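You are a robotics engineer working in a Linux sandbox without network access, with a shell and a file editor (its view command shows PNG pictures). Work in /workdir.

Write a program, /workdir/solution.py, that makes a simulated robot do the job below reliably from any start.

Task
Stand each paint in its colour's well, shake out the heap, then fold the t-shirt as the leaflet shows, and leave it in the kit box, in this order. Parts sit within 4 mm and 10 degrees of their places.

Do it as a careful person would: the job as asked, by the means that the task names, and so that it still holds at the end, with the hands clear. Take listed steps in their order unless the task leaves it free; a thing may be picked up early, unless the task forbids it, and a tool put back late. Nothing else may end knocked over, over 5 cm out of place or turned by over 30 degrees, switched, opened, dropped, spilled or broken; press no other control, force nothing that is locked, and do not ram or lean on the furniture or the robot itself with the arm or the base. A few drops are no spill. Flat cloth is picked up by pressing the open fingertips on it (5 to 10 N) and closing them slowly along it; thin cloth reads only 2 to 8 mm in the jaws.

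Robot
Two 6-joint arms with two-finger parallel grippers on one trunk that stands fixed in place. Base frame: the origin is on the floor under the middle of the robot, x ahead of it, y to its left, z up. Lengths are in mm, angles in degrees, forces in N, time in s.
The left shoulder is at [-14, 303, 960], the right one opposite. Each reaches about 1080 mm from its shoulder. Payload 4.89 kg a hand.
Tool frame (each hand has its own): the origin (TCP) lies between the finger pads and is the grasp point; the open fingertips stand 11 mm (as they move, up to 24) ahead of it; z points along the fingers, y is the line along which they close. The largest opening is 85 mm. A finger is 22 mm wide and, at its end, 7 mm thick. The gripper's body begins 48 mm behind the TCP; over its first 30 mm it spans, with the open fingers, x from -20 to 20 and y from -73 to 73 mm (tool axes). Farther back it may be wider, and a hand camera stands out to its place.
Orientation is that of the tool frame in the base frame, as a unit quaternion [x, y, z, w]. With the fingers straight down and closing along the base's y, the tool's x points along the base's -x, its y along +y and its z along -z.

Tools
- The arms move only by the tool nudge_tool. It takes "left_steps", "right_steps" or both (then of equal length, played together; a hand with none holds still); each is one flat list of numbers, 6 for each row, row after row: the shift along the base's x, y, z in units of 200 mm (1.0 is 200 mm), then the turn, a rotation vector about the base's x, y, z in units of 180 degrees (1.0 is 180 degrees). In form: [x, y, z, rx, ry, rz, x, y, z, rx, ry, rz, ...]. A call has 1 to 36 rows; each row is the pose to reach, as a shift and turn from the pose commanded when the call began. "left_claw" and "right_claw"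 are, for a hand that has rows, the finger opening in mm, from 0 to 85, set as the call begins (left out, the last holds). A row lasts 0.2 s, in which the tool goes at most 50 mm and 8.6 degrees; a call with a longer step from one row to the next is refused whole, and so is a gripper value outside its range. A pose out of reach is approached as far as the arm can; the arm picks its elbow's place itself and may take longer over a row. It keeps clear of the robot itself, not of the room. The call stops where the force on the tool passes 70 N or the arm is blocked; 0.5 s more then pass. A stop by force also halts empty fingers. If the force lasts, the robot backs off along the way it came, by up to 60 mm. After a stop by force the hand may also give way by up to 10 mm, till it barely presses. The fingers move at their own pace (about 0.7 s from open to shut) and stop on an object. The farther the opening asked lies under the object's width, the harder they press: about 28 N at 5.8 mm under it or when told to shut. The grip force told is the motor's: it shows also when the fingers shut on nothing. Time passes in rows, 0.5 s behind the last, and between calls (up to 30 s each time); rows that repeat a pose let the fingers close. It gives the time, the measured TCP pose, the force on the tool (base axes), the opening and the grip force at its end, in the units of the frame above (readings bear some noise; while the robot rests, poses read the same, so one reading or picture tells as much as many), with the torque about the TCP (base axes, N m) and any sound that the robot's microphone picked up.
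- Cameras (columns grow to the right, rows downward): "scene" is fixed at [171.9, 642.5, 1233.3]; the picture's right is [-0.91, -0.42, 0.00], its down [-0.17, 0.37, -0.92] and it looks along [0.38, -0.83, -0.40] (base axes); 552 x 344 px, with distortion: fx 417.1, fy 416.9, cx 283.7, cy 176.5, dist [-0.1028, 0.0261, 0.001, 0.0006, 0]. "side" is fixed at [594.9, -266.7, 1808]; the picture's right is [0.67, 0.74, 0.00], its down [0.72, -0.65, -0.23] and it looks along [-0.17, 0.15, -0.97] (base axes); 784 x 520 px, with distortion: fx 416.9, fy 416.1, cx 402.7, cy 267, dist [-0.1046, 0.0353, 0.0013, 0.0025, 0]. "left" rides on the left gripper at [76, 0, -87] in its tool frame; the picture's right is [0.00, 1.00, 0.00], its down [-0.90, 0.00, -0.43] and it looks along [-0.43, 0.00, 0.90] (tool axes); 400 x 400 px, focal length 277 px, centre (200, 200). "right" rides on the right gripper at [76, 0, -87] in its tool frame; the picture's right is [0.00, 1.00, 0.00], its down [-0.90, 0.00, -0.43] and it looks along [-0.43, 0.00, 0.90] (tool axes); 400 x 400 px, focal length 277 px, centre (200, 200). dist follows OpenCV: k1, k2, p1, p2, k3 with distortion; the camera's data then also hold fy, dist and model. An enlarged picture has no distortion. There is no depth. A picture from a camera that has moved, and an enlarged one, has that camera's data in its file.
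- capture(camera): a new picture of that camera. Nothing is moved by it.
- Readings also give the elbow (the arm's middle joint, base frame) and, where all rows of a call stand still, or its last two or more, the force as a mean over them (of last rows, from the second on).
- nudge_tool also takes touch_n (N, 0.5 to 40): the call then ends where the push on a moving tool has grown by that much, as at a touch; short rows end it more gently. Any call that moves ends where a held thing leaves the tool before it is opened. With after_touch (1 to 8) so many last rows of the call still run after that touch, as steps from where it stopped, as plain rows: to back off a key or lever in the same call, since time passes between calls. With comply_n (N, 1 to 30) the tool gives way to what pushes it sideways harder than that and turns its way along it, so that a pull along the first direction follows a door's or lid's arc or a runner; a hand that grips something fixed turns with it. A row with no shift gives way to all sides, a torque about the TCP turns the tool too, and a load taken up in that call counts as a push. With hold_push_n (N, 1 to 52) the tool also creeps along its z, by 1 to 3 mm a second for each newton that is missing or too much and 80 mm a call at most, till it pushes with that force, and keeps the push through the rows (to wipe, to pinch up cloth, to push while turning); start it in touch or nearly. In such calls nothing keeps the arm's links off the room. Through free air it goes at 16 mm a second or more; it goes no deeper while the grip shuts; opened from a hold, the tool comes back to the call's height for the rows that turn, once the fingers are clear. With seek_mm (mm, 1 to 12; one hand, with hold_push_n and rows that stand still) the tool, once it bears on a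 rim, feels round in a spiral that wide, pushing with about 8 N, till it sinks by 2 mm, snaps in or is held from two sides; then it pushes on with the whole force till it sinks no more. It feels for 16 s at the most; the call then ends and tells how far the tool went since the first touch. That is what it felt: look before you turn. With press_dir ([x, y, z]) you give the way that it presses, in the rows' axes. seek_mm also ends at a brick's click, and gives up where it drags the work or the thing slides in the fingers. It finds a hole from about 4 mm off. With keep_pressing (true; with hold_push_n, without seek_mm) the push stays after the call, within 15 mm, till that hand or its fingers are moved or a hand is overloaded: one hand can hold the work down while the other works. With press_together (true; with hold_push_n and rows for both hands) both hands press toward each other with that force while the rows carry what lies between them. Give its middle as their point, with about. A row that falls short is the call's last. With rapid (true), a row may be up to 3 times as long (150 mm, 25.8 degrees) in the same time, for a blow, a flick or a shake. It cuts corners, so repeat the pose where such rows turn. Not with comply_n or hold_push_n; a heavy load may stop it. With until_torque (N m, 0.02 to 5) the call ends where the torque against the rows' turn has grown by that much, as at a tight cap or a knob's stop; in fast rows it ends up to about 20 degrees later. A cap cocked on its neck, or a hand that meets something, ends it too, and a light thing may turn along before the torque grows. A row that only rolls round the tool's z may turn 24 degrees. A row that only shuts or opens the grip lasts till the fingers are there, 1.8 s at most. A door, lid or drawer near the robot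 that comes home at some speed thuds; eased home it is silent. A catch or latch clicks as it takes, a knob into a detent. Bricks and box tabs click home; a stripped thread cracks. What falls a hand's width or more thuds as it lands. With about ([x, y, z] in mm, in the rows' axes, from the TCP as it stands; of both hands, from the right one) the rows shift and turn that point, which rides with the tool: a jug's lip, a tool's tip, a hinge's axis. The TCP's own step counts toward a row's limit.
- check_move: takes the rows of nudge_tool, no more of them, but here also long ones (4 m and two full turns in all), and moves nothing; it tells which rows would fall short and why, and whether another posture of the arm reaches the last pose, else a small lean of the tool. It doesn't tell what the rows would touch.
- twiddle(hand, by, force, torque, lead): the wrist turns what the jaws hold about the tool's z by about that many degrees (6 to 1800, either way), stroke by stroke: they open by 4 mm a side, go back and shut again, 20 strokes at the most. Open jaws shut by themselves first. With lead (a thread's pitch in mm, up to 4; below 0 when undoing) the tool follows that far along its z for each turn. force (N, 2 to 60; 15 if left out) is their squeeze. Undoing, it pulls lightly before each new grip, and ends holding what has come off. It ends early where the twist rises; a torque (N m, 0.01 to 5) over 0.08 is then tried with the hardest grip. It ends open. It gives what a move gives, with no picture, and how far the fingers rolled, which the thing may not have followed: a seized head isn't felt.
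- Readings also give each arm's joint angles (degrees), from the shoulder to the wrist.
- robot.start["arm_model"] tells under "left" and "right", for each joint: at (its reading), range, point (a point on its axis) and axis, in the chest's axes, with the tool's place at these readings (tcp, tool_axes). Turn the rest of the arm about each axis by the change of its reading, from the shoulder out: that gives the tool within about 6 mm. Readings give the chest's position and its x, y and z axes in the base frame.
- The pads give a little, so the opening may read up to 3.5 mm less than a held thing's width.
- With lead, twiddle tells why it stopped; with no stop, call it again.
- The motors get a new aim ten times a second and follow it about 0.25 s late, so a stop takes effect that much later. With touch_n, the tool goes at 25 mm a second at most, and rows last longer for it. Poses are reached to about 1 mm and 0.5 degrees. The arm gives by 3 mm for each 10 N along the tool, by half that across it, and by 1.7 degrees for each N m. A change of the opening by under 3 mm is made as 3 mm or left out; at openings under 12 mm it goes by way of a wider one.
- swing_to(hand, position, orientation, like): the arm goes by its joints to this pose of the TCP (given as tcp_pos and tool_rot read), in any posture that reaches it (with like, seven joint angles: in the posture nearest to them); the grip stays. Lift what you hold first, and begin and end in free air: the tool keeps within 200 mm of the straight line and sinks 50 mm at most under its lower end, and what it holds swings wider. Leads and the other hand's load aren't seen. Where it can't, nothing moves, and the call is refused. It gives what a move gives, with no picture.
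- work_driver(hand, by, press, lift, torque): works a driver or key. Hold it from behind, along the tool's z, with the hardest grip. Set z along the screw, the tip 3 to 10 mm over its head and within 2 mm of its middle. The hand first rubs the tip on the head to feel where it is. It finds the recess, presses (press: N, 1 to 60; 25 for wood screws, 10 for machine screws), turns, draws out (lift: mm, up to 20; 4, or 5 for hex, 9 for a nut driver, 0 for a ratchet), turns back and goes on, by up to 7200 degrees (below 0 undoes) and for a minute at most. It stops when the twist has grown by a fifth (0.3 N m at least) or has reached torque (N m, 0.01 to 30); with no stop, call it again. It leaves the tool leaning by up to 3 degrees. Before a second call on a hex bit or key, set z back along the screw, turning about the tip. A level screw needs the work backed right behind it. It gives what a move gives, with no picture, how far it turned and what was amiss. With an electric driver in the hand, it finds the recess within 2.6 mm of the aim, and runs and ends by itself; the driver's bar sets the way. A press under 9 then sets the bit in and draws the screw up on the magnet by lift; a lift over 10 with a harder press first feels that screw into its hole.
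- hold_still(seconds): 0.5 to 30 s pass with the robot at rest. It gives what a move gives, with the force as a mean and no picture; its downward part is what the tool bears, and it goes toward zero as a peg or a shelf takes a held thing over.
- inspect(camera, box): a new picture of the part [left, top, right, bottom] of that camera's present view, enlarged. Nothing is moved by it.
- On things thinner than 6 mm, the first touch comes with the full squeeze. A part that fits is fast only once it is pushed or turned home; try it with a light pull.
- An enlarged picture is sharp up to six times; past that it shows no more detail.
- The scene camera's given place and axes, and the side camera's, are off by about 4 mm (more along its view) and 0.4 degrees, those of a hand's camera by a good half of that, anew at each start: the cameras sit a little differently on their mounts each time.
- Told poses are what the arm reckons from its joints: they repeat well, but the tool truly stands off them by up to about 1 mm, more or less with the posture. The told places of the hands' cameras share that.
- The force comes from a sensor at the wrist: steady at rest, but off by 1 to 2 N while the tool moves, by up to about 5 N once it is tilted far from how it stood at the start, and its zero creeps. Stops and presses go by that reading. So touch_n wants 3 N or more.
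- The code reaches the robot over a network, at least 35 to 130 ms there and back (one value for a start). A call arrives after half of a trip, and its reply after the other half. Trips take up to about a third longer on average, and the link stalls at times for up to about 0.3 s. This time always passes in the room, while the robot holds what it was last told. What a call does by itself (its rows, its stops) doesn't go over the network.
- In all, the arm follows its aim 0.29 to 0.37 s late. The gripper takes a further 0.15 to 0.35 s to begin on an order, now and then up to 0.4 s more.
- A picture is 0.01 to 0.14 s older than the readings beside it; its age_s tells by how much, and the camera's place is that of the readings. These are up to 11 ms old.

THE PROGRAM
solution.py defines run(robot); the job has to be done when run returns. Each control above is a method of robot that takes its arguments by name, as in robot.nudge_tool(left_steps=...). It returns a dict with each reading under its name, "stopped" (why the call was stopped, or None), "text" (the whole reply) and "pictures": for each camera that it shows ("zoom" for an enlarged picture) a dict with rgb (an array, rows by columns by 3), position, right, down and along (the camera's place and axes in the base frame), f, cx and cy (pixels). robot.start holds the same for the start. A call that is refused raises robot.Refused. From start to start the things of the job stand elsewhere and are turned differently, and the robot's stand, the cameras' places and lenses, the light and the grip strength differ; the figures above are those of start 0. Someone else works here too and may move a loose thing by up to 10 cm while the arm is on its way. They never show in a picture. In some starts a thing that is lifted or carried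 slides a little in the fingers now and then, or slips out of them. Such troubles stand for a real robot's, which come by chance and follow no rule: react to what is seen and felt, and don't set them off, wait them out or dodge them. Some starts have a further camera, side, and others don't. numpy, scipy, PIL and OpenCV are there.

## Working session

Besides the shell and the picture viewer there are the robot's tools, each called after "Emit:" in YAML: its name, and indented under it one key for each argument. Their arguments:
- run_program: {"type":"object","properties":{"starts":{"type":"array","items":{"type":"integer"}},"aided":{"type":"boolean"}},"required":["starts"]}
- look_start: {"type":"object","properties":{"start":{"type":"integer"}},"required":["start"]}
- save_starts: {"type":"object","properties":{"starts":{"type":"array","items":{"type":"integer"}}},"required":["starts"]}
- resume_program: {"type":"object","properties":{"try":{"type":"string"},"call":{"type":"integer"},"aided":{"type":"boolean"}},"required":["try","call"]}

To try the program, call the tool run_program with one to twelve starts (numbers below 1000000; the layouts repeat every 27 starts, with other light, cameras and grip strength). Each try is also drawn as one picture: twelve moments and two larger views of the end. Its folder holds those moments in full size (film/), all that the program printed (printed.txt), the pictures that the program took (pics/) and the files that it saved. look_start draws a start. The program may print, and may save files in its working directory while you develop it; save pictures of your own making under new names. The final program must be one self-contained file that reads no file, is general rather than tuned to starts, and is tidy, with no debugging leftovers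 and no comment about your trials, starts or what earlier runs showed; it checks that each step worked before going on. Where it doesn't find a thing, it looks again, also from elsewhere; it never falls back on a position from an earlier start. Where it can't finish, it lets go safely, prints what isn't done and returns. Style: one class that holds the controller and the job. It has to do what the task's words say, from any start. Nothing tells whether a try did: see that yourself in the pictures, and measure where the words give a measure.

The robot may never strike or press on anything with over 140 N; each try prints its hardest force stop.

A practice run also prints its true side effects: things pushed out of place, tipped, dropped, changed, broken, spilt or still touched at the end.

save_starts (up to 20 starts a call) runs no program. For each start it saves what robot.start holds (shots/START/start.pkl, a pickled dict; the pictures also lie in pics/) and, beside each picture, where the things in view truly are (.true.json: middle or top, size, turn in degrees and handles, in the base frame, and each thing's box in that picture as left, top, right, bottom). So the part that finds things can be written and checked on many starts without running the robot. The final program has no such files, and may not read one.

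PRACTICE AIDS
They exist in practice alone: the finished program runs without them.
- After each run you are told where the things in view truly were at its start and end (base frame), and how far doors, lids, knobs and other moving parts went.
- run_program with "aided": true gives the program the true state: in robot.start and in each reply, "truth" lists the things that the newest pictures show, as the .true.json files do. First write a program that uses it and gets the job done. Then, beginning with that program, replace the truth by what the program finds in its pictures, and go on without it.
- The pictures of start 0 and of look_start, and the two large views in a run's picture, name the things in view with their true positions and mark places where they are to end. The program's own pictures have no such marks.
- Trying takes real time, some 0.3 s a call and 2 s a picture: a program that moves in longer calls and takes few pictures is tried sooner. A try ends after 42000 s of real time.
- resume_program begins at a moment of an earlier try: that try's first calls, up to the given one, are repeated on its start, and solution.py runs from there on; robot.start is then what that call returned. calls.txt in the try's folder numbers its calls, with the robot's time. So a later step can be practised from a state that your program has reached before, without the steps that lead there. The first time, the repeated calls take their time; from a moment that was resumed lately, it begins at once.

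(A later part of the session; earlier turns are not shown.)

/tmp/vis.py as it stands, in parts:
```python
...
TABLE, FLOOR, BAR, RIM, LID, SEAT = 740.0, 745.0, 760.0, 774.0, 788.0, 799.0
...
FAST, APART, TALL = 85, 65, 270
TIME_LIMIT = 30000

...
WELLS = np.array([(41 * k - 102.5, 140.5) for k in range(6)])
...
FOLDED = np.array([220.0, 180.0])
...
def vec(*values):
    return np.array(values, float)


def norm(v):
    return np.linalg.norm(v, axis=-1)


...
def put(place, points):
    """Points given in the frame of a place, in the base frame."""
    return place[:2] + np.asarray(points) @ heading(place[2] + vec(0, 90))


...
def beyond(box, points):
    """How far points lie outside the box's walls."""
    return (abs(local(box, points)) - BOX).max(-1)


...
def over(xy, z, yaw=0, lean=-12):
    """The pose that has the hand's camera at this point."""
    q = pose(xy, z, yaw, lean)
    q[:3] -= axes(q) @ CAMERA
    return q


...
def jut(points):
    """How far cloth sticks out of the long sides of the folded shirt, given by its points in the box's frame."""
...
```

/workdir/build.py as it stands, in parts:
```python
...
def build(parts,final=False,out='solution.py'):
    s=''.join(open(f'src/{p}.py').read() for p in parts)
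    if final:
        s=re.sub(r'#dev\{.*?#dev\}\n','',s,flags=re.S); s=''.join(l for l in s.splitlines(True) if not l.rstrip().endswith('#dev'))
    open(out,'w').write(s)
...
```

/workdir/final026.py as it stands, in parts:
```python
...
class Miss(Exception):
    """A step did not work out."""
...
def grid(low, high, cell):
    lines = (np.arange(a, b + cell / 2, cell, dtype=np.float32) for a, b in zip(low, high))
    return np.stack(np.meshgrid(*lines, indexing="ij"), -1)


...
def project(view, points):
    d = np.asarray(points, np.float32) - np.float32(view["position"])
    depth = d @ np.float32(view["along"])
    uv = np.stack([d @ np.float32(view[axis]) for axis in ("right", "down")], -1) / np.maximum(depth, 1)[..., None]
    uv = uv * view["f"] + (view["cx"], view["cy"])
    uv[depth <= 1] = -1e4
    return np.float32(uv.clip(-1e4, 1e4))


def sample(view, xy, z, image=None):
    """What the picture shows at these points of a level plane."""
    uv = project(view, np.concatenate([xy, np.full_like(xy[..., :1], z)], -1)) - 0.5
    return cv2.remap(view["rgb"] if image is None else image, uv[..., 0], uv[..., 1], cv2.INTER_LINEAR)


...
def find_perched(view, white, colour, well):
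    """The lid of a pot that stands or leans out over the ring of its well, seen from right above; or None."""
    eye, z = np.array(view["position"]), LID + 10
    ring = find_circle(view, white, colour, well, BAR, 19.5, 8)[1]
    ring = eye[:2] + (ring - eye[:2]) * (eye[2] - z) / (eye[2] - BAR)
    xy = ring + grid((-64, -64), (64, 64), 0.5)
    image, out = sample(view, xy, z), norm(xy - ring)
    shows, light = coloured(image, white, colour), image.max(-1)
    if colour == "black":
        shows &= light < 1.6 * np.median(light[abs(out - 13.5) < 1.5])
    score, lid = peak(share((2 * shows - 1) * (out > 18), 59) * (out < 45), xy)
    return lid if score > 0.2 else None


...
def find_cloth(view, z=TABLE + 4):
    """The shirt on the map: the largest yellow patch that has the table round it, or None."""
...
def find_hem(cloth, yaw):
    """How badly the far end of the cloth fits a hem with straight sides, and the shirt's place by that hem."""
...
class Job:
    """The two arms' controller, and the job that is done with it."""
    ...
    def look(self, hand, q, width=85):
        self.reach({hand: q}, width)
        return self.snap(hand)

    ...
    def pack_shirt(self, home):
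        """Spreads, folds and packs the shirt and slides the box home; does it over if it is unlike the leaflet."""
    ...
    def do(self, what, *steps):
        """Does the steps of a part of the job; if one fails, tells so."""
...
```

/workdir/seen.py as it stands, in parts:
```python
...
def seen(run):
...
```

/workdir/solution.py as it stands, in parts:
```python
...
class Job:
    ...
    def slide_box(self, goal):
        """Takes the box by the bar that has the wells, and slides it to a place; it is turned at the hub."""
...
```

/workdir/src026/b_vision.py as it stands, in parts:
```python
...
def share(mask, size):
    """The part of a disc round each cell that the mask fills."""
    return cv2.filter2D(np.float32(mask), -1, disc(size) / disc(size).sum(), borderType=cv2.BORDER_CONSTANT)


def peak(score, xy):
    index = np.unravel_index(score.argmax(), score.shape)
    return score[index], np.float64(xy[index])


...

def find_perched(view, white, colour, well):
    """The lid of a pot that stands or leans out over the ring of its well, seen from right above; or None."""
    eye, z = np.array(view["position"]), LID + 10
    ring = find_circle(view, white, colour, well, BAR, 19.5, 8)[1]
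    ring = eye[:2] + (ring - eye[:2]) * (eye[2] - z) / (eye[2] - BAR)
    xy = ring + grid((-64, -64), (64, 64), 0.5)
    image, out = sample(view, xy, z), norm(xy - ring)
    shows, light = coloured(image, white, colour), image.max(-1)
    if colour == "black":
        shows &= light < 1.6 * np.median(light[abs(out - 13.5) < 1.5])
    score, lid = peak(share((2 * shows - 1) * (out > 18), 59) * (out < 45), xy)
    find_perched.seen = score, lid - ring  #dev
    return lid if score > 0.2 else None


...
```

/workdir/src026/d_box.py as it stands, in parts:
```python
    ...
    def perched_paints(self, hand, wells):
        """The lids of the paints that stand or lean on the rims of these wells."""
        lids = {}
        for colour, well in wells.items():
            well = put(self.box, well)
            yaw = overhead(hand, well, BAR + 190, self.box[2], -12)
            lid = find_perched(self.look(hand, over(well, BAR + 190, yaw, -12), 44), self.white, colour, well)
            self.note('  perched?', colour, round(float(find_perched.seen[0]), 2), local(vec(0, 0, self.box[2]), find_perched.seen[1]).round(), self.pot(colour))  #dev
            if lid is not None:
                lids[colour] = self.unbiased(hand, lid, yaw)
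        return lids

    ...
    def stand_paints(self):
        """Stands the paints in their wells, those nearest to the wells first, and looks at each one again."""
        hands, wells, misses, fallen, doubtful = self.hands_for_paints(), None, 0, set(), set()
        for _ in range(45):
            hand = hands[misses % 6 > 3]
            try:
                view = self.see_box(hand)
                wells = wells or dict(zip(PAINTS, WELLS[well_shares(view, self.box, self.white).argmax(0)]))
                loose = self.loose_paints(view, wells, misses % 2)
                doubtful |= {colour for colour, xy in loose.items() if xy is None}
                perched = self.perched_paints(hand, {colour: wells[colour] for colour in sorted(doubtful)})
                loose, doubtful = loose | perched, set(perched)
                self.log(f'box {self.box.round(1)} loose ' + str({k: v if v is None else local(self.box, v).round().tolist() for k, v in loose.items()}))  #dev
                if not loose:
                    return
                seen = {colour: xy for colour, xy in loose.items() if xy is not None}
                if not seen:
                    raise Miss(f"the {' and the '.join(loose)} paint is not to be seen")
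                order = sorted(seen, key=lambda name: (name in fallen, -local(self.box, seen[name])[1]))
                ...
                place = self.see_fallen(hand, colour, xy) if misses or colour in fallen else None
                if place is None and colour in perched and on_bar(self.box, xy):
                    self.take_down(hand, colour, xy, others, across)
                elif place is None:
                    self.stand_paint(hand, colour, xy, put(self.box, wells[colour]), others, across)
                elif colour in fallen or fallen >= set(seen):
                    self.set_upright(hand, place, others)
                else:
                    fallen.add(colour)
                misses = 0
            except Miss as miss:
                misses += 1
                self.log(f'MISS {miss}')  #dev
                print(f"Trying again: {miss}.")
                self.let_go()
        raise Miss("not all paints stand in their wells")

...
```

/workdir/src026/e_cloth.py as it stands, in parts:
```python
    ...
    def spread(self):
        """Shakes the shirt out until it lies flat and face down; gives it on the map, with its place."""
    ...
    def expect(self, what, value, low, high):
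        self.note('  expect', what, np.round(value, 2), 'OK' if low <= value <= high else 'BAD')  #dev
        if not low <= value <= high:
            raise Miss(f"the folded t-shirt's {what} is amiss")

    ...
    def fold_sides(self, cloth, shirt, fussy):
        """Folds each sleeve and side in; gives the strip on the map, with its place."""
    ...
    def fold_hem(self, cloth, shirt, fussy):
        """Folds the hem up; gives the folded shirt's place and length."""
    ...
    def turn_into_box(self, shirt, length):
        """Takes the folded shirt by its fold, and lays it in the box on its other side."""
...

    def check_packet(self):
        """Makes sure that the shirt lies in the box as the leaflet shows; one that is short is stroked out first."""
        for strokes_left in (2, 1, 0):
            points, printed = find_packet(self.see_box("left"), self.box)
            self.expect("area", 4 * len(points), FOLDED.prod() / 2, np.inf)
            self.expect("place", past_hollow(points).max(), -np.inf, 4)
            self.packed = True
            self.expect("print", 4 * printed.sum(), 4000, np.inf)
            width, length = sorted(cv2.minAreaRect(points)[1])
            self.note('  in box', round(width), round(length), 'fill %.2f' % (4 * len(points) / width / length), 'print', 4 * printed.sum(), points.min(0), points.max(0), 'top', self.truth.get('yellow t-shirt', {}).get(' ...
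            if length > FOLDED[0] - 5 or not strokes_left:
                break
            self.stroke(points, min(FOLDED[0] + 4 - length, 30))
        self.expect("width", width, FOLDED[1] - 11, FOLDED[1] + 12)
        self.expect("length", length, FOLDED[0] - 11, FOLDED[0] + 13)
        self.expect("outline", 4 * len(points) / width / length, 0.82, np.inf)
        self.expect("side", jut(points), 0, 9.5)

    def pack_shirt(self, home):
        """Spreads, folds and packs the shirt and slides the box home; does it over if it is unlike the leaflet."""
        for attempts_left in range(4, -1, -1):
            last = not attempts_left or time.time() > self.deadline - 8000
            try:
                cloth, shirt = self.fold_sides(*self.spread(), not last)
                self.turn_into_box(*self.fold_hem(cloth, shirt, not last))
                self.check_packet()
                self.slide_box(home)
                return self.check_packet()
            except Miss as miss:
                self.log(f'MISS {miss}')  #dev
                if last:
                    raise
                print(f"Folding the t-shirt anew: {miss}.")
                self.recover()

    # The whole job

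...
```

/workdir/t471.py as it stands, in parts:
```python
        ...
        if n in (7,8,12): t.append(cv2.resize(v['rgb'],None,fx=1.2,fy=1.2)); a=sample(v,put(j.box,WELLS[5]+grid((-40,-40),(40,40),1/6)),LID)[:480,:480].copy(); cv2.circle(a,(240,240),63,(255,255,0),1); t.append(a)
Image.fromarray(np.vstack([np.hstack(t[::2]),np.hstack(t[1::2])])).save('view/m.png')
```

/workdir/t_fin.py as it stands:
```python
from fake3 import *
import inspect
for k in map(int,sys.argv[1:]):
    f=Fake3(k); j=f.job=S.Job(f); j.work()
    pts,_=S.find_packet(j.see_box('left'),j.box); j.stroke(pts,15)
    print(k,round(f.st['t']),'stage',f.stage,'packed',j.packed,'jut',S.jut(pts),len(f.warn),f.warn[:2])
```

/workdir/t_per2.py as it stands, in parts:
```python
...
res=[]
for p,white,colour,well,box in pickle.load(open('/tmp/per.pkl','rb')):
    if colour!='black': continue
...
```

```bash
cd /workdir && cat > t_spr.py <<'EOF'
import glob,json,numpy as np,cv2,sys
from PIL import Image
from final026 import *
def load(p):
    v=json.load(open(p[:-4]+'.json')); v['rgb']=np.array(Image.open(p).convert('RGB')); return v
t=[]
for d,lo in (('299',689),('591',294)):
    ps=sorted(glob.glob(f'runs/026_start{d}/pics/*left.png')+glob.glob(f'runs/026_start{d}/pics/*right.png'),key=lambda p:int(p.split('/')[-1].split('_')[0]))
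    for p in ps:
        n=int(p.split('/')[-1].split('_')[0]); j=json.load(open(p[:-4]+'.json'))
        if n<=lo or abs(j['position'][2]-1360)>30: continue
        v=load(p); c=find_cloth(v)
        a=sample(v,grid((120,-400),(820,500),4.6),744)[::-1,::-1].copy()
        if c is not None:
            mis,sh=find_hem(c,0); cv2.putText(a,f'{d}/{n} {4*c.sum()//1000}k m{min(mis,99):.1f}',(2,14),0,.45,(255,255,255),1)
        t.append(a)
    while len(t)%7: t.append(t[0]*0)
Image.fromarray(np.vstack([np.hstack(t[i:i+7]) for i in range(0,len(t),7)])).save('view/m.png')
EOF
python t_spr.py; for d in runs/02[123]_*; do grep -o '^\[[0-9.]*s real [0-9]*\]' $d/log.txt | sed -n '1p;$p' | tr '\n' ' '; echo; done
```

```text
[129.3s real 9] [150.1s real 54] 
[129.1s real 7] [248.3s real 298] 
[79.5s real 7] [196.2s real 238] 
```

View /workdir/view/m.png

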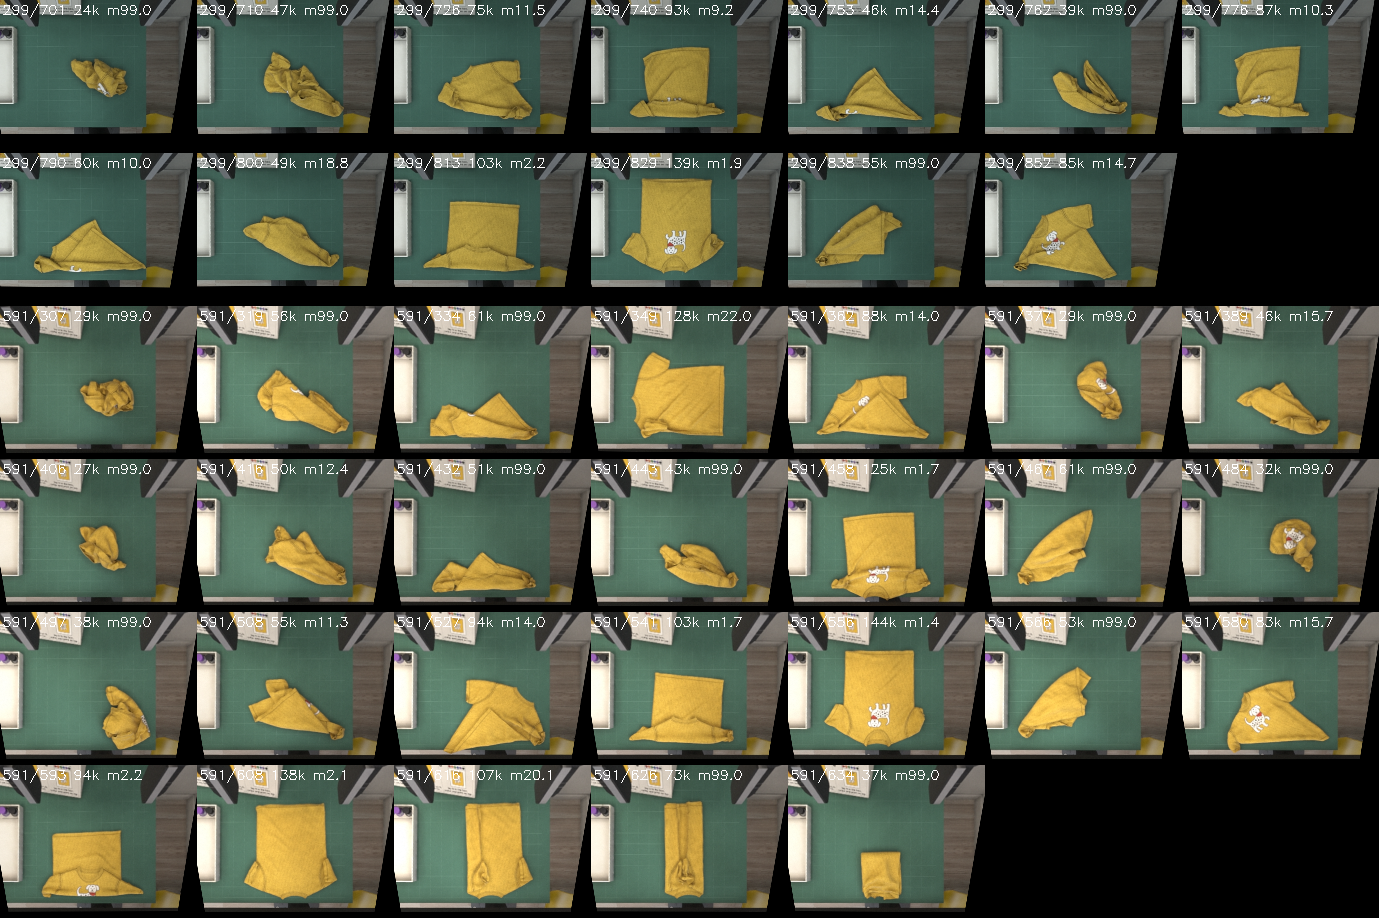

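```bash
cd /workdir && python - <<'EOF'
def sub(p,*pairs):
    s=open(p).read()
    for a,b in pairs:
        assert s.count(a)==1,(p,a); s=s.replace(a,b)
    open(p,'w').write(s)
sub('src/b_vision.py',
 ('def find_perched(view, white, colour, well):','def find_perched(view, white, colour, well, box):'),
 ('''    score, lid = peak(share((2 * shows - 1) * (out > 18), 59) * (out < 45), xy)
''','''    inside = beyond(box, eye[:2] + (xy - eye[:2]) * (eye[2] - RIM) / (eye[2] - z)) < 5
    score, lid = peak(share((2 * shows - 1) * (inside & (out > 18)), 59) * (inside & (out < 45)), xy)
'''))
sub('src/d_box.py',
 ('''            lid = find_perched(self.look(hand, over(well, BAR + 190, yaw, -12), 44), self.white, colour, well)
''','''            view = self.look(hand, over(well, BAR + 190, yaw, -12), 44)
            lid = find_perched(view, self.white, colour, well, self.box)
'''),
 ('''those nearest to the wells first, and looks at each one again."""''','''those nearest to the wells first, until all are seen to stand there."""'''),
 ('''                doubtful |= {colour for colour, xy in loose.items() if xy is None}
''','''                if misses > 5:
                    doubtful.clear()
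                doubtful |= {colour for colour, xy in loose.items() if xy is None}
'''),
 ('''                    fallen.add(colour)
                misses = 0
''','''                    fallen.add(colour)
                doubtful.remove(colour)
                misses = 0
'''))
s=open('src/e_cloth.py').read()
a=s.index('    def pack_shirt'); b=s.index('    # The whole job')
print(s[a:b]); print(s[s.index('    def check_packet'):a])
EOF
```

```text
    def pack_shirt(self, home):
        """Spreads, folds and packs the shirt and slides the box home; does it over if it is unlike the leaflet."""
        for attempts_left in range(4, -1, -1):
            last = not attempts_left or time.time() > self.deadline - 8000
            try:
                cloth, shirt = self.fold_sides(*self.spread(), not last)
                self.turn_into_box(*self.fold_hem(cloth, shirt, not last))
                self.check_packet()
                self.slide_box(home)
                return self.check_packet()
            except Miss as miss:
                self.log(f'MISS {miss}')  #dev
                if last:
                    raise
                print(f"Folding the t-shirt anew: {miss}.")
                self.recover()


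    def check_packet(self):
        """Makes sure that the shirt lies in the box as the leaflet shows; one that is short is stroked out first."""
        for strokes_left in (2, 1, 0):
            points, printed = find_packet(self.see_box("left"), self.box)
            self.expect("area", 4 * len(points), FOLDED.prod() / 2, np.inf)
            self.expect("place", past_hollow(points).max(), -np.inf, 4)
            self.packed = True
            self.expect("print", 4 * printed.sum(), 4000, np.inf)
            width, length = sorted(cv2.minAreaRect(points)[1])
            self.note('  in box', round(width), round(length), 'fill %.2f' % (4 * len(points) / width / length), 'print', 4 * printed.sum(), points.min(0), points.max(0), 'top', self.truth.get('yellow t-shirt', {}).get('top_z'))  #dev
            if length > FOLDED[0] - 5 or not strokes_left:
                break
            self.stroke(points, min(FOLDED[0] + 4 - length, 30))
        self.expect("width", width, FOLDED[1] - 11, FOLDED[1] + 12)
        self.expect("length", length, FOLDED[0] - 11, FOLDED[0] + 13)
        self.expect("outline", 4 * len(points) / width / length, 0.82, np.inf)
        self.expect("side", jut(points), 0, 9.5)
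```

```bash
cd /workdir && python - <<'EOF'
def sub(p,*pairs):
    s=open(p).read()
    for a,b in pairs:
        assert s.count(a)==1,(p,a); s=s.replace(a,b)
    open(p,'w').write(s)
sub('src/e_cloth.py',
 ('def check_packet(self):','def check_packet(self, slack):'),
 ('''        self.expect("width", width, FOLDED[1] - 11, FOLDED[1] + 12)
        self.expect("length", length, FOLDED[0] - 11, FOLDED[0] + 13)
''','''        self.expect("width", width - FOLDED[1], -11 - slack, 12 + slack)
        self.expect("length", length - FOLDED[0], -11 - slack, 12 + slack)
'''),
 ('jut(points), 0, 9.5)','jut(points), 0, 9.5 + slack)'),
 ('''        for attempts_left in range(4, -1, -1):
            last = not attempts_left or time.time() > self.deadline - 8000
            try:
                cloth, shirt = self.fold_sides(*self.spread(), not last)
                self.turn_into_box(*self.fold_hem(cloth, shirt, not last))
                self.check_packet()
                self.slide_box(home)
                return self.check_packet()
''','''        last_start = self.deadline - TIME_LIMIT / 3
        for attempt in range(ATTEMPTS):
            last = attempt == ATTEMPTS - 1
            try:
                cloth, shirt = self.spread()
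                fussy = not last and time.time() < last_start
                cloth, shirt = self.fold_sides(cloth, shirt, fussy)
                self.turn_into_box(*self.fold_hem(cloth, shirt, fussy))
                self.check_packet(min(attempt, 2))
                self.slide_box(home)
                return self.check_packet(min(attempt + 2, 3))
'''),
 ('''                if last:
                    raise
''','''                if last or time.time() > (last_start if self.packed else self.deadline):
                    raise
'''))
sub('src/a_geometry.py',('TIME_LIMIT = 30000','ATTEMPTS, TIME_LIMIT = 5, 16500'))
EOF
python -c "import build; build.build(['a_geometry','b_vision'],False,'/tmp/vis.py')"
cat > t_per3.py <<'EOF'
import json,numpy as np,sys,pickle,glob,re,ast
from PIL import Image
sys.path.insert(0,'/tmp'); from vis import *
def load(p):
    v=json.load(open(p[:-4]+'.json')); v['rgb']=np.array(Image.open(p).convert('RGB')); return v
if sys.argv[1]=='a':
    best={}
    for p,white,colour,well,box in pickle.load(open('/tmp/per.pkl','rb')):
        find_perched(load(p),white,colour,well,box); best.setdefault((p[5:18],colour),[]).append(float(find_perched.seen[0]))
    print(sorted((round(min(x for x in s if x>.08),2),round(max(s),2),k[0][-4:],k[1]) for k,s in best.items() if max(s)>.08))
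else:
    box=vec(358,-25,89.5); r=[]
    for p in sorted(glob.glob('runs/026_start471/pics/*left.png'))[::2]:
        v=load(p)
        if abs(v['position'][2]-950)<3 and norm(put(box,WELLS[5])-v['position'][:2])<10:
            find_perched(v,vec(160,157,151),'black',put(box,WELLS[5]),box); r.append(round(float(find_perched.seen[0]),2))
    print('471',r)
EOF
(python t_per3.py a & python t_per3.py b; wait); python build.py e_cloth z_run final; awk 'length>120{print FILENAME": "FNR}' solution.py; grep -n "check_packet\|TIME_LIMIT" solution.py
```

```text
471 [0.0, 0.0, 0.13, 0.0, 0.1, 0.0, 0.14, 0.0, 0.14, 0.0, 0.22, 0.0, 0.12, 0.0, 0.13, 0.0]
[(0.15, 0.15, '242/', 'black'), (0.2, 0.2, '221/', 'black'), (0.26, 0.26, '1033', 'green'), (0.37, 0.46, '1043', 'black'), (0.4, 0.4, '1048', 'green'), (0.41, 0.43, '1046', 'purple'), (0.41, 0.47, '1046', 'orange'), (0.42, 0.42, '1036', 'red'), (0.43, 0.43, '1030', 'black'), (0.43, 0.45, '1039', 'black'), (0.44, 0.44, '1033', 'orange'), (0.44, 0.44, '1039', 'green'), (0.44, 0.44, '1048', 'blue'), (0.45, 0.45, '1030', 'blue'), (0.46, 0.46, '1039', 'purple'), (0.48, 0.5, '242/', 'red'), (0.49, 0.49, '242/', 'red'), (0.5, 0.5, '1041', 'orange'), (0.5, 0.5, '242/', 'red'), (0.5, 0.5, '242/', 'red'), (0.6, 0.6, '1031', 'purple'), (0.62, 0.62, '1039', 'red'), (0.63, 0.99, '1046', 'black'), (0.84, 0.84, '1050', 'red')]
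22:ATTEMPTS, TIME_LIMIT = 5, 16500
635:        self.deadline = time.time() + TIME_LIMIT
1337:    def check_packet(self, slack):
1356:        last_start = self.deadline - TIME_LIMIT / 3
1364:                self.check_packet(min(attempt, 2))
1366:                return self.check_packet(min(attempt + 2, 3))
```

```bash
cd /workdir && python - <<'EOF'
p='src/b_vision.py'; s=open(p).read()
a='''    inside = beyond(box, eye[:2] + (xy - eye[:2]) * (eye[2] - RIM) / (eye[2] - z)) < 5
    score, lid = peak(share((2 * shows - 1) * (inside & (out > 18)), 59) * (inside & (out < 45)), xy)
'''
b='''    shows &= beyond(box, eye[:2] + (xy - eye[:2]) * (eye[2] - RIM) / (eye[2] - z)) < 5
    score, lid = peak(share((2 * shows - 1) * (out > 18), 59) * (out < 45), xy)
'''
assert a in s; open(p,'w').write(s.replace(a,b))
EOF
python -c "import build; build.build(['a_geometry','b_vision'],False,'/tmp/vis.py')"; (python t_per3.py a & python t_per3.py b; wait)
```

```text
471 [0.0, 0.0, 0.11, 0.0, 0.08, 0.0, 0.12, 0.0, 0.11, 0.0, 0.16, 0.0, 0.1, 0.0, 0.11, 0.0]
[(0.26, 0.26, '1033', 'green'), (0.37, 0.46, '1043', 'black'), (0.4, 0.4, '1048', 'green'), (0.41, 0.43, '1046', 'purple'), (0.41, 0.47, '1046', 'orange'), (0.42, 0.42, '1036', 'red'), (0.43, 0.43, '1030', 'black'), (0.43, 0.43, '1048', 'blue'), (0.43, 0.45, '1039', 'black'), (0.44, 0.44, '1030', 'blue'), (0.44, 0.44, '1033', 'orange'), (0.44, 0.44, '1039', 'green'), (0.46, 0.46, '1039', 'purple'), (0.47, 0.5, '242/', 'red'), (0.48, 0.48, '1041', 'orange'), (0.48, 0.48, '242/', 'red'), (0.49, 0.49, '242/', 'red'), (0.5, 0.5, '242/', 'red'), (0.6, 0.6, '1031', 'purple'), (0.62, 0.62, '1039', 'red'), (0.63, 0.99, '1046', 'black'), (0.84, 0.84, '1050', 'red')]
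```

```bash
cd /workdir && sed -i 's/return lid if score > 0.2 else None/return lid if score > 0.25 else None/' src/b_vision.py && python build.py e_cloth z_run final && awk 'length>120{print FILENAME": "FNR}' solution.py; grep -nE "sabotage|\.seen|self\.log|self\.note|truth|#dev|open\(" solution.py; cat > t_logic.py <<'EOF'
import time, importlib.util
sp=importlib.util.spec_from_file_location('S','/workdir/solution.py'); S=importlib.util.module_from_spec(sp); sp.loader.exec_module(S)
class R: start={}
def case(name,fails,cost,spread_fail=False):
    clock=[0]; S.time=type('T',(),{'time':staticmethod(lambda:clock[0])}); j=S.Job(R()); ev=[]
    def spread():
        j.packed=False
        if clock[0]>j.deadline or spread_fail: clock[0]+=cost*(clock[0]<=j.deadline); raise S.Miss('no spread')
        clock[0]+=cost; return 1,2
    def check(slack):
        j.packed=True; ev.append(f'check{slack}')
        if len(ev) and fails.pop(0) if fails else False: raise S.Miss('side')
    j.spread=spread; j.check_packet=check; j.fold_sides=lambda c,s,f:(ev.append(f'fussy={f}'),(1,2))[1]; j.fold_hem=lambda c,s,f:(1,2)
    j.turn_into_box=lambda a,b:None; j.slide_box=lambda h:None; j.recover=lambda:None
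    print(name,j.do('x',lambda:j.pack_shirt(0)),clock[0],ev)
case('ok',[],6000); case('one redo',[1],6000); case('late',[1,1,1],6000); case('fast',[1]*9,500); case('nospread',[],6000,True)
EOF
python t_logic.py; (python t_fin.py 12 16 > /tmp/a.txt 2>&1 & python t_fin.py 18 25 > /tmp/b.txt 2>&1; wait); cat /tmp/a.txt /tmp/b.txt | cut -c1-220; cp solution.py final027.py; rm -rf src027; cp -r src src027; diff final026.py final027.py | grep -c '^[<>]'
```

```text
ok True 6000 ['fussy=True', 'check0', 'check2']
Folding the t-shirt anew: side.
one redo True 12000 ['fussy=True', 'check0', 'fussy=False', 'check1', 'check3']
Folding the t-shirt anew: side.
Not done: x (side).
late False 12000 ['fussy=True', 'check0', 'fussy=False', 'check1']
Folding the t-shirt anew: side.
Folding the t-shirt anew: side.
Folding the t-shirt anew: side.
Folding the t-shirt anew: side.
Not done: x (side).
fast False 2500 ['fussy=True', 'check0', 'fussy=True', 'check1', 'fussy=True', 'check2', 'fussy=True', 'check2', 'fussy=False', 'check2']
Folding the t-shirt anew: no spread.
Folding the t-shirt anew: no spread.
Not done: x (no spread).
nospread False 18000 []
12 356 stage 8 packed True jut 0.0 0 []
16 364 stage 8 packed True jut 0.0 0 []
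18 346 stage 8 packed True jut 0.0 0 []
25 338 stage 8 packed True jut 0.0 0 []
40
```

Emit:
run_program:
  starts: [471,610,639,673,701,702,734,759,797,812,859]

```text
start 471: the program ran to its end; ended at 459 s after 226 calls; force stops 0; side effects: none; picture: runs/027_start471/film.png
truly, at the start (base frame, mm): kit box middle [359.0, -24.0, 757.0], turned 90.0 degrees; red fabric paint middle [372.0, 41.0, 766.0], turned 90.0 degrees; orange fabric paint middle [443.0, -91.0, 766.0], turned 90.0 degrees; green fabric paint middle [369.0, -25.0, 766.0], turned 90.0 degrees; blue fabric paint middle [448.0, 43.0, 766.0], turned 90.0 degrees; purple fabric paint middle [365.0, -88.0, 766.0], turned 90.0 degrees; black fabric paint middle [449.0, -23.0, 766.0], turned 90.0 degrees; kit box inside top [384.0, -25.0, 745.0], turned 90.0 degrees; yellow t-shirt middle [821.0, -130.0, 772.0], its own corners (two of the hem, then the upper outer ends) [[742.0, -127.0, 741.0], [815.0, -126.0, 741.0], [860.0, -233.0, 741.0], [774.0, -48.0, 741.0]], the middle of its top edge [902.0, -161.0, 745.0], 20% lying open; stamping kit leaflet middle [786.0, 276.0, 873.0], turned -94.0 degrees
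truly, at the end (base frame, mm): kit box middle [364.0, -22.0, 757.0], turned 88.0 degrees; red fabric paint middle [219.0, -120.0, 766.0], turned 83.0 degrees; orange fabric paint middle [220.0, -79.0, 766.0], turned 81.0 degrees; green fabric paint middle [222.0, -38.0, 766.0], turned 74.0 degrees; blue fabric paint middle [224.0, 3.0, 766.0], turned 87.0 degrees; purple fabric paint middle [225.0, 45.0, 766.0], turned 89.0 degrees; black fabric paint middle [227.0, 86.0, 766.0], turned 89.0 degrees; kit box inside top [389.0, -23.0, 745.0], turned 88.0 degrees; yellow t-shirt middle [407.0, -21.0, 763.0], its own corners (two of the hem, then the upper outer ends) [[336.0, -54.0, 748.0], [317.0, 15.0, 750.0], [364.0, -30.0, 748.0], [361.0, -75.0, 755.0]], the middle of its top edge [289.0, -18.0, 747.0], 25% lying open; stamping kit leaflet middle [786.0, 276.0, 873.0], turned -94.0 degrees

start 610: the program ran to its end; ended at 1012 s after 444 calls; force stops 0; side effects: none; picture: runs/027_start610/film.png
truly, at the start (base frame, mm): kit box middle [480.0, 78.0, 757.0], turned 67.0 degrees; red fabric paint middle [517.0, 134.0, 766.0], turned 67.0 degrees; orange fabric paint middle [531.0, -16.0, 766.0], turned 67.0 degrees; green fabric paint middle [489.0, 74.0, 766.0], turned 67.0 degrees; blue fabric paint middle [588.0, 106.0, 766.0], turned 67.0 degrees; purple fabric paint middle [460.0, 17.0, 766.0], turned 67.0 degrees; black fabric paint middle [564.0, 45.0, 766.0], turned 67.0 degrees; kit box inside top [503.0, 68.0, 745.0], turned 67.0 degrees; yellow t-shirt middle [856.0, -27.0, 772.0], its own corners (two of the hem, then the upper outer ends) [[777.0, -23.0, 741.0], [850.0, -23.0, 741.0], [894.0, -131.0, 741.0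], [810.0, 55.0, 741.0]], the middle of its top edge [937.0, -59.0, 745.0], 21% lying open; stamping kit leaflet middle [808.0, 371.0, 873.0], turned -93.0 degrees
truly, at the end (base frame, mm): kit box middle [479.0, 517.0, 757.0], turned -90.0 degrees; red fabric paint middle [620.0, 621.0, 766.0], turned -96.0 degrees; orange fabric paint middle [620.0, 580.0, 766.0], turned -99.0 degrees; green fabric paint middle [621.0, 539.0, 766.0], turned -100.0 degrees; blue fabric paint middle [621.0, 497.0, 766.0], turned -93.0 degrees; purple fabric paint middle [620.0, 456.0, 766.0], turned -100.0 degrees; black fabric paint middle [620.0, 415.0, 766.0], turned -100.0 degrees; kit box inside top [454.0, 517.0, 745.0], turned -90.0 degrees; yellow t-shirt middle [476.0, 52.0, 745.0], its own corners (two of the hem, then the upper outer ends) [[650.0, 230.0, 742.0], [645.0, -78.0, 756.0], [396.0, -106.0, 741.0], [355.0, 278.0, 741.0]], the middle of its top edge [279.0, 31.0, 742.0], 88% lying open; stamping kit leaflet middle [808.0, 371.0, 873.0], turned -93.0 degrees
Folding the t-shirt anew: the t-shirt does not spread out.
Not done: folding the t-shirt into the box (the t-shirt does not spread out).
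Not done: putting the box back with its paints (the t-shirt may lie in its way).

start 639: the program ran to its end; ended at 428 s after 206 calls; force stops 0; side effects: none; picture: runs/027_start639/film.png
truly, at the start (base frame, mm): kit box middle [461.0, 93.0, 757.0], turned 38.0 degrees; red fabric paint middle [521.0, 124.0, 766.0], turned 38.0 degrees; orange fabric paint middle [460.0, -14.0, 766.0], turned 38.0 degrees; green fabric paint middle [467.0, 85.0, 766.0], turned 38.0 degrees; blue fabric paint middle [569.0, 65.0, 766.0], turned 38.0 degrees; purple fabric paint middle [414.0, 49.0, 766.0], turned 38.0 degrees; black fabric paint middle [518.0, 23.0, 766.0], turned 38.0 degrees; kit box inside top [476.0, 73.0, 745.0], turned 38.0 degrees; yellow t-shirt middle [933.0, 34.0, 772.0], its own corners (two of the hem, then the upper outer ends) [[854.0, 31.0, 741.0], [926.0, 38.0, 741.0], [981.0, -65.0, 741.0], [879.0, 112.0, 741.0]], the middle of its top edge [1017.0, 11.0, 745.0], 21% lying open; stamping kit leaflet middle [803.0, 419.0, 873.0], turned -85.0 degrees
truly, at the end (base frame, mm): kit box middle [459.0, 92.0, 757.0], turned 38.0 degrees; red fabric paint middle [291.0, 141.0, 766.0], turned 35.0 degrees; orange fabric paint middle [324.0, 166.0, 766.0], turned 37.0 degrees; green fabric paint middle [356.0, 192.0, 766.0], turned 37.0 degrees; blue fabric paint middle [389.0, 216.0, 766.0], turned 38.0 degrees; purple fabric paint middle [420.0, 242.0, 766.0], turned 39.0 degrees; black fabric paint middle [453.0, 267.0, 766.0], turned 39.0 degrees; kit box inside top [475.0, 73.0, 745.0], turned 38.0 degrees; yellow t-shirt middle [488.0, 62.0, 761.0], its own corners (two of the hem, then the upper outer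 ends) [[423.0, 102.0, 750.0], [451.0, 147.0, 750.0], [485.0, 80.0, 755.0], [438.0, 53.0, 756.0]], the middle of its top edge [413.0, 154.0, 747.0], 26% lying open; stamping kit leaflet middle [803.0, 419.0, 873.0], turned -85.0 degrees

start 673: the program ran to its end; ended at 851 s after 400 calls; force stops 0; side effects: none; picture: runs/027_start673/film.png
truly, at the start (base frame, mm): kit box middle [543.0, 78.0, 757.0], turned -143.0 degrees; red fabric paint middle [483.0, 47.0, 766.0], turned -143.0 degrees; orange fabric paint middle [544.0, 184.0, 766.0], turned -143.0 degrees; green fabric paint middle [537.0, 86.0, 766.0], turned -143.0 degrees; blue fabric paint middle [435.0, 107.0, 766.0], turned -143.0 degrees; purple fabric paint middle [590.0, 121.0, 766.0], turned -143.0 degrees; black fabric paint middle [487.0, 148.0, 766.0], turned -143.0 degrees; kit box inside top [527.0, 98.0, 745.0], turned -143.0 degrees; yellow t-shirt middle [927.0, -12.0, 772.0], its own corners (two of the hem, then the upper outer ends) [[847.0, -10.0, 741.0], [920.0, -8.0, 741.0], [968.0, -114.0, 741.0], [878.0, 69.0, 741.0]], the middle of its top edge [1008.0, -41.0, 745.0], 21% lying open; stamping kit leaflet middle [890.0, 352.0, 873.0], turned -86.0 degrees
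truly, at the end (base frame, mm): kit box middle [544.0, 81.0, 757.0], turned -143.0 degrees; red fabric paint middle [712.0, 31.0, 766.0], turned -143.0 degrees; orange fabric paint middle [679.0, 6.0, 766.0], turned -144.0 degrees; green fabric paint middle [645.0, -19.0, 766.0], turned -139.0 degrees; blue fabric paint middle [613.0, -44.0, 766.0], turned -140.0 degrees; purple fabric paint middle [580.0, -69.0, 766.0], turned -143.0 degrees; black fabric paint middle [548.0, -94.0, 766.0], turned -143.0 degrees; kit box inside top [529.0, 101.0, 745.0], turned -143.0 degrees; yellow t-shirt middle [529.0, 92.0, 762.0], its own corners (two of the hem, then the upper outer ends) [[602.0, 34.0, 750.0], [567.0, 17.0, 750.0], [522.0, 41.0, 757.0], [529.0, 82.0, 782.0]], the middle of its top edge [592.0, -1.0, 747.0], 23% lying open; stamping kit leaflet middle [890.0, 352.0, 873.0], turned -86.0 degrees
Folding the t-shirt anew: the folded t-shirt's length is amiss.
Not done: folding the t-shirt into the box (the folded t-shirt's length is amiss).

start 701: the program ran to its end; ended at 481 s after 239 calls; force stops 0; side effects: none; picture: runs/027_start701/film.png
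truly, at the start (base frame, mm): kit box middle [484.0, -39.0, 757.0], turned -124.0 degrees; red fabric paint middle [437.0, -88.0, 766.0], turned -124.0 degrees; orange fabric paint middle [450.0, 62.0, 766.0], turned -124.0 degrees; green fabric paint middle [475.0, -34.0, 766.0], turned -124.0 degrees; blue fabric paint middle [373.0, -47.0, 766.0], turned -124.0 degrees; purple fabric paint middle [514.0, 18.0, 766.0], turned -124.0 degrees; black fabric paint middle [407.0, 9.0, 766.0], turned -124.0 degrees; kit box inside top [463.0, -25.0, 745.0], turned -124.0 degrees; yellow t-shirt middle [899.0, -181.0, 772.0], its own corners (two of the hem, then the upper outer ends) [[820.0, -176.0, 741.0], [893.0, -176.0, 741.0], [937.0, -285.0, 741.0], [854.0, -98.0, 741.0]], the middle of its top edge [980.0, -213.0, 745.0], 21% lying open; stamping kit leaflet middle [853.0, 304.0, 873.0], turned -86.0 degrees
truly, at the end (base frame, mm): kit box middle [485.0, -35.0, 757.0], turned -124.0 degrees; red fabric paint middle [659.0, -29.0, 766.0], turned -125.0 degrees; orange fabric paint middle [637.0, -63.0, 766.0], turned -124.0 degrees; green fabric paint middle [613.0, -97.0, 766.0], turned -122.0 degrees; blue fabric paint middle [591.0, -132.0, 766.0], turned -122.0 degrees; purple fabric paint middle [569.0, -166.0, 766.0], turned -123.0 degrees; black fabric paint middle [545.0, -200.0, 766.0], turned -121.0 degrees; kit box inside top [465.0, -22.0, 745.0], turned -124.0 degrees; yellow t-shirt middle [452.0, -14.0, 760.0], its own corners (two of the hem, then the upper outer ends) [[561.0, 11.0, 750.0], [511.0, -85.0, 749.0], [453.0, 2.0, 762.0], [506.0, -18.0, 753.0]], the middle of its top edge [548.0, -90.0, 747.0], 26% lying open; stamping kit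 leaflet middle [853.0, 304.0, 873.0], turned -86.0 degrees
Trying again: the orange paint slipped out of the fingers.

start 702: the program ran to its end; ended at 481 s after 223 calls; force stops 0; side effects: none; picture: runs/027_start702/film.png
truly, at the start (base frame, mm): kit box middle [421.0, -195.0, 757.0], turned 64.0 degrees; red fabric paint middle [460.0, -141.0, 766.0], turned 64.0 degrees; orange fabric paint middle [468.0, -291.0, 766.0], turned 64.0 degrees; green fabric paint middle [430.0, -199.0, 766.0], turned 64.0 degrees; blue fabric paint middle [530.0, -172.0, 766.0], turned 64.0 degrees; purple fabric paint middle [399.0, -255.0, 766.0], turned 64.0 degrees; black fabric paint middle [503.0, -232.0, 766.0], turned 64.0 degrees; kit box inside top [443.0, -206.0, 745.0], turned 64.0 degrees; yellow t-shirt middle [874.0, -281.0, 772.0], its own corners (two of the hem, then the upper outer ends) [[794.0, -280.0, 741.0], [867.0, -277.0, 741.0], [917.0, -382.0, 741.0], [823.0, -200.0, 741.0]], the middle of its top edge [956.0, -308.0, 745.0], 20% lying open; stamping kit leaflet middle [788.0, 123.0, 873.0], turned -87.0 degrees
truly, at the end (base frame, mm): kit box middle [424.0, -187.0, 757.0], turned 64.0 degrees; red fabric paint middle [252.0, -219.0, 766.0], turned 58.0 degrees; orange fabric paint middle [270.0, -182.0, 766.0], turned 56.0 degrees; green fabric paint middle [288.0, -145.0, 766.0], turned 53.0 degrees; blue fabric paint middle [305.0, -108.0, 766.0], turned 63.0 degrees; purple fabric paint middle [323.0, -71.0, 766.0], turned 53.0 degrees; black fabric paint middle [341.0, -33.0, 766.0], turned 58.0 degrees; kit box inside top [447.0, -198.0, 745.0], turned 64.0 degrees; yellow t-shirt middle [453.0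, -210.0, 762.0], its own corners (two of the hem, then the upper outer ends) [[386.0, -227.0, 747.0], [396.0, -136.0, 749.0], [430.0, -226.0, 767.0], [433.0, -187.0, 769.0]], the middle of its top edge [334.0, -166.0, 747.0], 27% lying open

start 734: the program ran to its end; ended at 705 s after 330 calls; force stops 0; side effects: none; picture: runs/027_start734/film.png
truly, at the start (base frame, mm): kit box middle [471.0, -42.0, 757.0], turned -125.0 degrees; red fabric paint middle [424.0, -89.0, 766.0], turned -125.0 degrees; orange fabric paint middle [441.0, 61.0, 766.0], turned -125.0 degrees; green fabric paint middle [463.0, -36.0, 766.0], turned -125.0 degrees; blue fabric paint middle [360.0, -47.0, 766.0], turned -125.0 degrees; purple fabric paint middle [503.0, 14.0, 766.0], turned -125.0 degrees; black fabric paint middle [397.0, 8.0, 766.0], turned -125.0 degrees; kit box inside top [451.0, -27.0, 745.0], turned -125.0 degrees; yellow t-shirt middle [857.0, -71.0, 772.0], its own corners (two of the hem, then the upper outer ends) [[787.0, -108.0, 741.0], [849.0, -71.0, 741.0], [943.0, -140.0, 741.0], [775.0, -24.0, 741.0]], the middle of its top edge [942.0, -57.0, 745.0], 21% lying open; stamping kit leaflet middle [821.0, 255.0, 873.0], turned -87.0 degrees
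truly, at the end (base frame, mm): kit box middle [473.0, -33.0, 757.0], turned -125.0 degrees; red fabric paint middle [648.0, -31.0, 766.0], turned -127.0 degrees; orange fabric paint middle [624.0, -64.0, 766.0], turned -127.0 degrees; green fabric paint middle [600.0, -97.0, 766.0], turned -124.0 degrees; blue fabric paint middle [575.0, -131.0, 766.0], turned -123.0 degrees; purple fabric paint middle [552.0, -165.0, 766.0], turned -124.0 degrees; black fabric paint middle [528.0, -198.0, 766.0], turned -127.0 degrees; kit box inside top [453.0, -18.0, 745.0], turned -125.0 degrees; yellow t-shirt middle [442.0, -20.0, 761.0], its own corners (two of the hem, then the upper outer ends) [[520.0, -33.0, 748.0], [488.0, -97.0, 748.0], [461.0, -48.0, 761.0], [488.0, -46.0, 764.0]], the middle of its top edge [535.0, -98.0, 747.0], 26% lying open; stamping kit leaflet middle [821.0, 255.0, 873.0], turned -87.0 degrees
Trying again: the t-shirt slipped or caught.
Trying again: the t-shirt slipped or caught.

start 759: the program ran to its end; ended at 457 s after 223 calls; force stops 0; side effects: none; picture: runs/027_start759/film.png
truly, at the start (base frame, mm): kit box middle [600.0, -18.0, 757.0], turned 1.0 degrees; red fabric paint middle [666.0, -29.0, 766.0], turned 1.0 degrees; orange fabric paint middle [535.0, -102.0, 766.0], turned 1.0 degrees; green fabric paint middle [600.0, -28.0, 766.0], turned 1.0 degrees; blue fabric paint middle [669.0, -105.0, 766.0], turned 1.0 degrees; purple fabric paint middle [536.0, -24.0, 766.0], turned 1.0 degrees; black fabric paint middle [603.0, -108.0, 766.0], turned 1.0 degrees; kit box inside top [600.0, -43.0, 745.0], turned 1.0 degrees; yellow t-shirt middle [955.0, -121.0, 772.0], its own corners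 (two of the hem, then the upper outer ends) [[876.0, -110.0, 741.0], [949.0, -116.0, 741.0], [985.0, -227.0, 741.0], [915.0, -35.0, 741.0]], the middle of its top edge [1033.0, -159.0, 745.0], 20% lying open; stamping kit leaflet middle [880.0, 286.0, 873.0], turned -84.0 degrees
truly, at the end (base frame, mm): kit box middle [599.0, -15.0, 757.0], turned 0.0 degrees; red fabric paint middle [495.0, 127.0, 766.0], turned 0.0 degrees; orange fabric paint middle [536.0, 126.0, 766.0], turned 1.0 degrees; green fabric paint middle [578.0, 127.0, 766.0], turned 0.0 degrees; blue fabric paint middle [619.0, 127.0, 766.0], turned 0.0 degrees; purple fabric paint middle [661.0, 126.0, 766.0], turned 1.0 degrees; black fabric paint middle [701.0, 126.0, 766.0], turned 1.0 degrees; kit box inside top [599.0, -40.0, 745.0], turned 0.0 degrees; yellow t-shirt middle [601.0, -36.0, 763.0], its own corners (two of the hem, then the upper outer ends) [[556.0, 63.0, 747.0], [638.0, 50.0, 750.0], [591.0, 0.0, 756.0], [579.0, -6.0, 763.0]], the middle of its top edge [608.0, 75.0, 747.0], 24% lying open

start 797: the program ran to its end; ended at 421 s after 212 calls; force stops 0; side effects: none; picture: runs/027_start797/film.png
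truly, at the start (base frame, mm): kit box middle [543.0, 123.0, 757.0], turned 156.0 degrees; red fabric paint middle [488.0, 161.0, 766.0], turned 156.0 degrees; orange fabric paint middle [638.0, 172.0, 766.0], turned 156.0 degrees; green fabric paint middle [547.0, 132.0, 766.0], turned 156.0 degrees; blue fabric paint middle [517.0, 231.0, 766.0], turned 156.0 degrees; purple fabric paint middle [604.0, 102.0, 766.0], turned 156.0 degrees; black fabric paint middle [578.0, 206.0, 766.0], turned 156.0 degrees; kit box inside top [553.0, 146.0, 745.0], turned 156.0 degrees; yellow t-shirt middle [891.0, -125.0, 772.0], its own corners (two of the hem, then the upper outer ends) [[813.0, -137.0, 741.0], [884.0, -122.0, 741.0], [949.0, -219.0, 741.0], [829.0, -54.0, 741.0]], the middle of its top edge [977.0, -140.0, 745.0], 20% lying open; stamping kit leaflet middle [858.0, 215.0, 873.0], turned -86.0 degrees
truly, at the end (base frame, mm): kit box middle [543.0, 121.0, 757.0], turned 156.0 degrees; red fabric paint middle [578.0, -51.0, 766.0], turned 160.0 degrees; orange fabric paint middle [541.0, -34.0, 766.0], turned 158.0 degrees; green fabric paint middle [503.0, -15.0, 766.0], turned 159.0 degrees; blue fabric paint middle [465.0, 1.0, 766.0], turned 155.0 degrees; purple fabric paint middle [428.0, 18.0, 766.0], turned 152.0 degrees; black fabric paint middle [391.0, 35.0, 766.0], turned 155.0 degrees; kit box inside top [554.0, 144.0, 745.0], turned 156.0 degrees; yellow t-shirt middle [567.0, 165.0, 761.0], its own corners (two of the hem, then the upper outer ends) [[568.0, 58.0, 747.0], [489.0, 97.0, 752.0], [557.0, 140.0, 755.0], [544.0, 110.0, 757.0]], the middle of its top edge [521.0, 68.0, 747.0], 25% lying open

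start 812: the program ran to its end; ended at 520 s after 243 calls; force stops 0; side effects: none; picture: runs/027_start812/film.png
truly, at the start (base frame, mm): kit box middle [521.0, 36.0, 757.0], turned 68.0 degrees; red fabric paint middle [556.0, 93.0, 766.0], turned 68.0 degrees; orange fabric paint middle [575.0, -56.0, 766.0], turned 68.0 degrees; green fabric paint middle [530.0, 32.0, 766.0], turned 68.0 degrees; blue fabric paint middle [628.0, 67.0, 766.0], turned 68.0 degrees; purple fabric paint middle [503.0, -26.0, 766.0], turned 68.0 degrees; black fabric paint middle [605.0, 5.0, 766.0], turned 68.0 degrees; kit box inside top [544.0, 27.0, 745.0], turned 68.0 degrees; yellow t-shirt middle [873.0, 46.0, 772.0], its own corners (two of the hem, then the upper outer ends) [[799.0, 18.0, 741.0], [866.0, 47.0, 741.0], [949.0, -34.0, 741.0], [798.0, 103.0, 741.0]], the middle of its top edge [960.0, 49.0, 745.0], 20% lying open; stamping kit leaflet middle [855.0, 342.0, 873.0], turned -91.0 degrees
truly, at the end (base frame, mm): kit box middle [521.0, 29.0, 757.0], turned 68.0 degrees; red fabric paint middle [351.0, -14.0, 766.0], turned 65.0 degrees; orange fabric paint middle [367.0, 24.0, 766.0], turned 66.0 degrees; green fabric paint middle [382.0, 62.0, 766.0], turned 66.0 degrees; blue fabric paint middle [397.0, 99.0, 766.0], turned 70.0 degrees; purple fabric paint middle [412.0, 139.0, 766.0], turned 68.0 degrees; black fabric paint middle [427.0, 177.0, 766.0], turned 65.0 degrees; kit box inside top [544.0, 20.0, 745.0], turned 68.0 degrees; yellow t-shirt middle [570.0, 16.0, 763.0], its own corners (two of the hem, then the upper outer ends) [[500.0, 19.0, 747.0], [516.0, 92.0, 747.0], [563.0, 15.0, 762.0], [536.0, -5.0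, 765.0]], the middle of its top edge [466.0, 71.0, 747.0], 26% lying open; stamping kit leaflet middle [855.0, 342.0, 873.0], turned -91.0 degrees

start 859: the program ran to its end; ended at 411 s after 215 calls; force stops 0; side effects: none; picture: runs/027_start859/film.png
truly, at the start (base frame, mm): kit box middle [586.0, 103.0, 757.0], turned -175.0 degrees; red fabric paint middle [519.0, 110.0, 766.0], turned -175.0 degrees; orange fabric paint middle [645.0, 192.0, 766.0], turned -175.0 degrees; green fabric paint middle [585.0, 113.0, 766.0], turned -175.0 degrees; blue fabric paint middle [511.0, 185.0, 766.0], turned -175.0 degrees; purple fabric paint middle [649.0, 114.0, 766.0], turned -175.0 degrees; black fabric paint middle [577.0, 193.0, 766.0], turned -175.0 degrees; kit box inside top [584.0, 128.0, 745.0], turned -175.0 degrees; yellow t-shirt middle [969.0, -122.0, 772.0], its own corners (two of the hem, then the upper outer ends) [[889.0, -121.0, 741.0], [962.0, -118.0, 741.0], [1011.0, -224.0, 741.0], [919.0, -41.0, 741.0]], the middle of its top edge [1051.0, -150.0, 745.0], 21% lying open; stamping kit leaflet middle [897.0, 206.0, 873.0], turned -94.0 degrees
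truly, at the end (base frame, mm): kit box middle [590.0, 103.0, 757.0], turned -173.0 degrees; red fabric paint middle [709.0, -25.0, 766.0], turned -172.0 degrees; orange fabric paint middle [668.0, -30.0, 766.0], turned -175.0 degrees; green fabric paint middle [626.0, -34.0, 766.0], turned -169.0 degrees; blue fabric paint middle [586.0, -40.0, 766.0], turned -172.0 degrees; purple fabric paint middle [545.0, -44.0, 766.0], turned -177.0 degrees; black fabric paint middle [505.0, -49.0, 766.0], turned -170.0 degrees; kit box inside top [587.0, 128.0, 745.0], turned -173.0 degrees; yellow t-shirt middle [584.0, 148.0, 761.0], its own corners (two of the hem, then the upper outer ends) [[645.0, 93.0, 747.0], [562.0, 55.0, 749.0], [613.0, 118.0, 758.0], [600.0, 130.0, 769.0]], the middle of its top edge [581.0, 29.0, 747.0], 26% lying open
Trying again: the green paint slipped out of the fingers.
Trying again: the red paint slipped out of the fingers.
```

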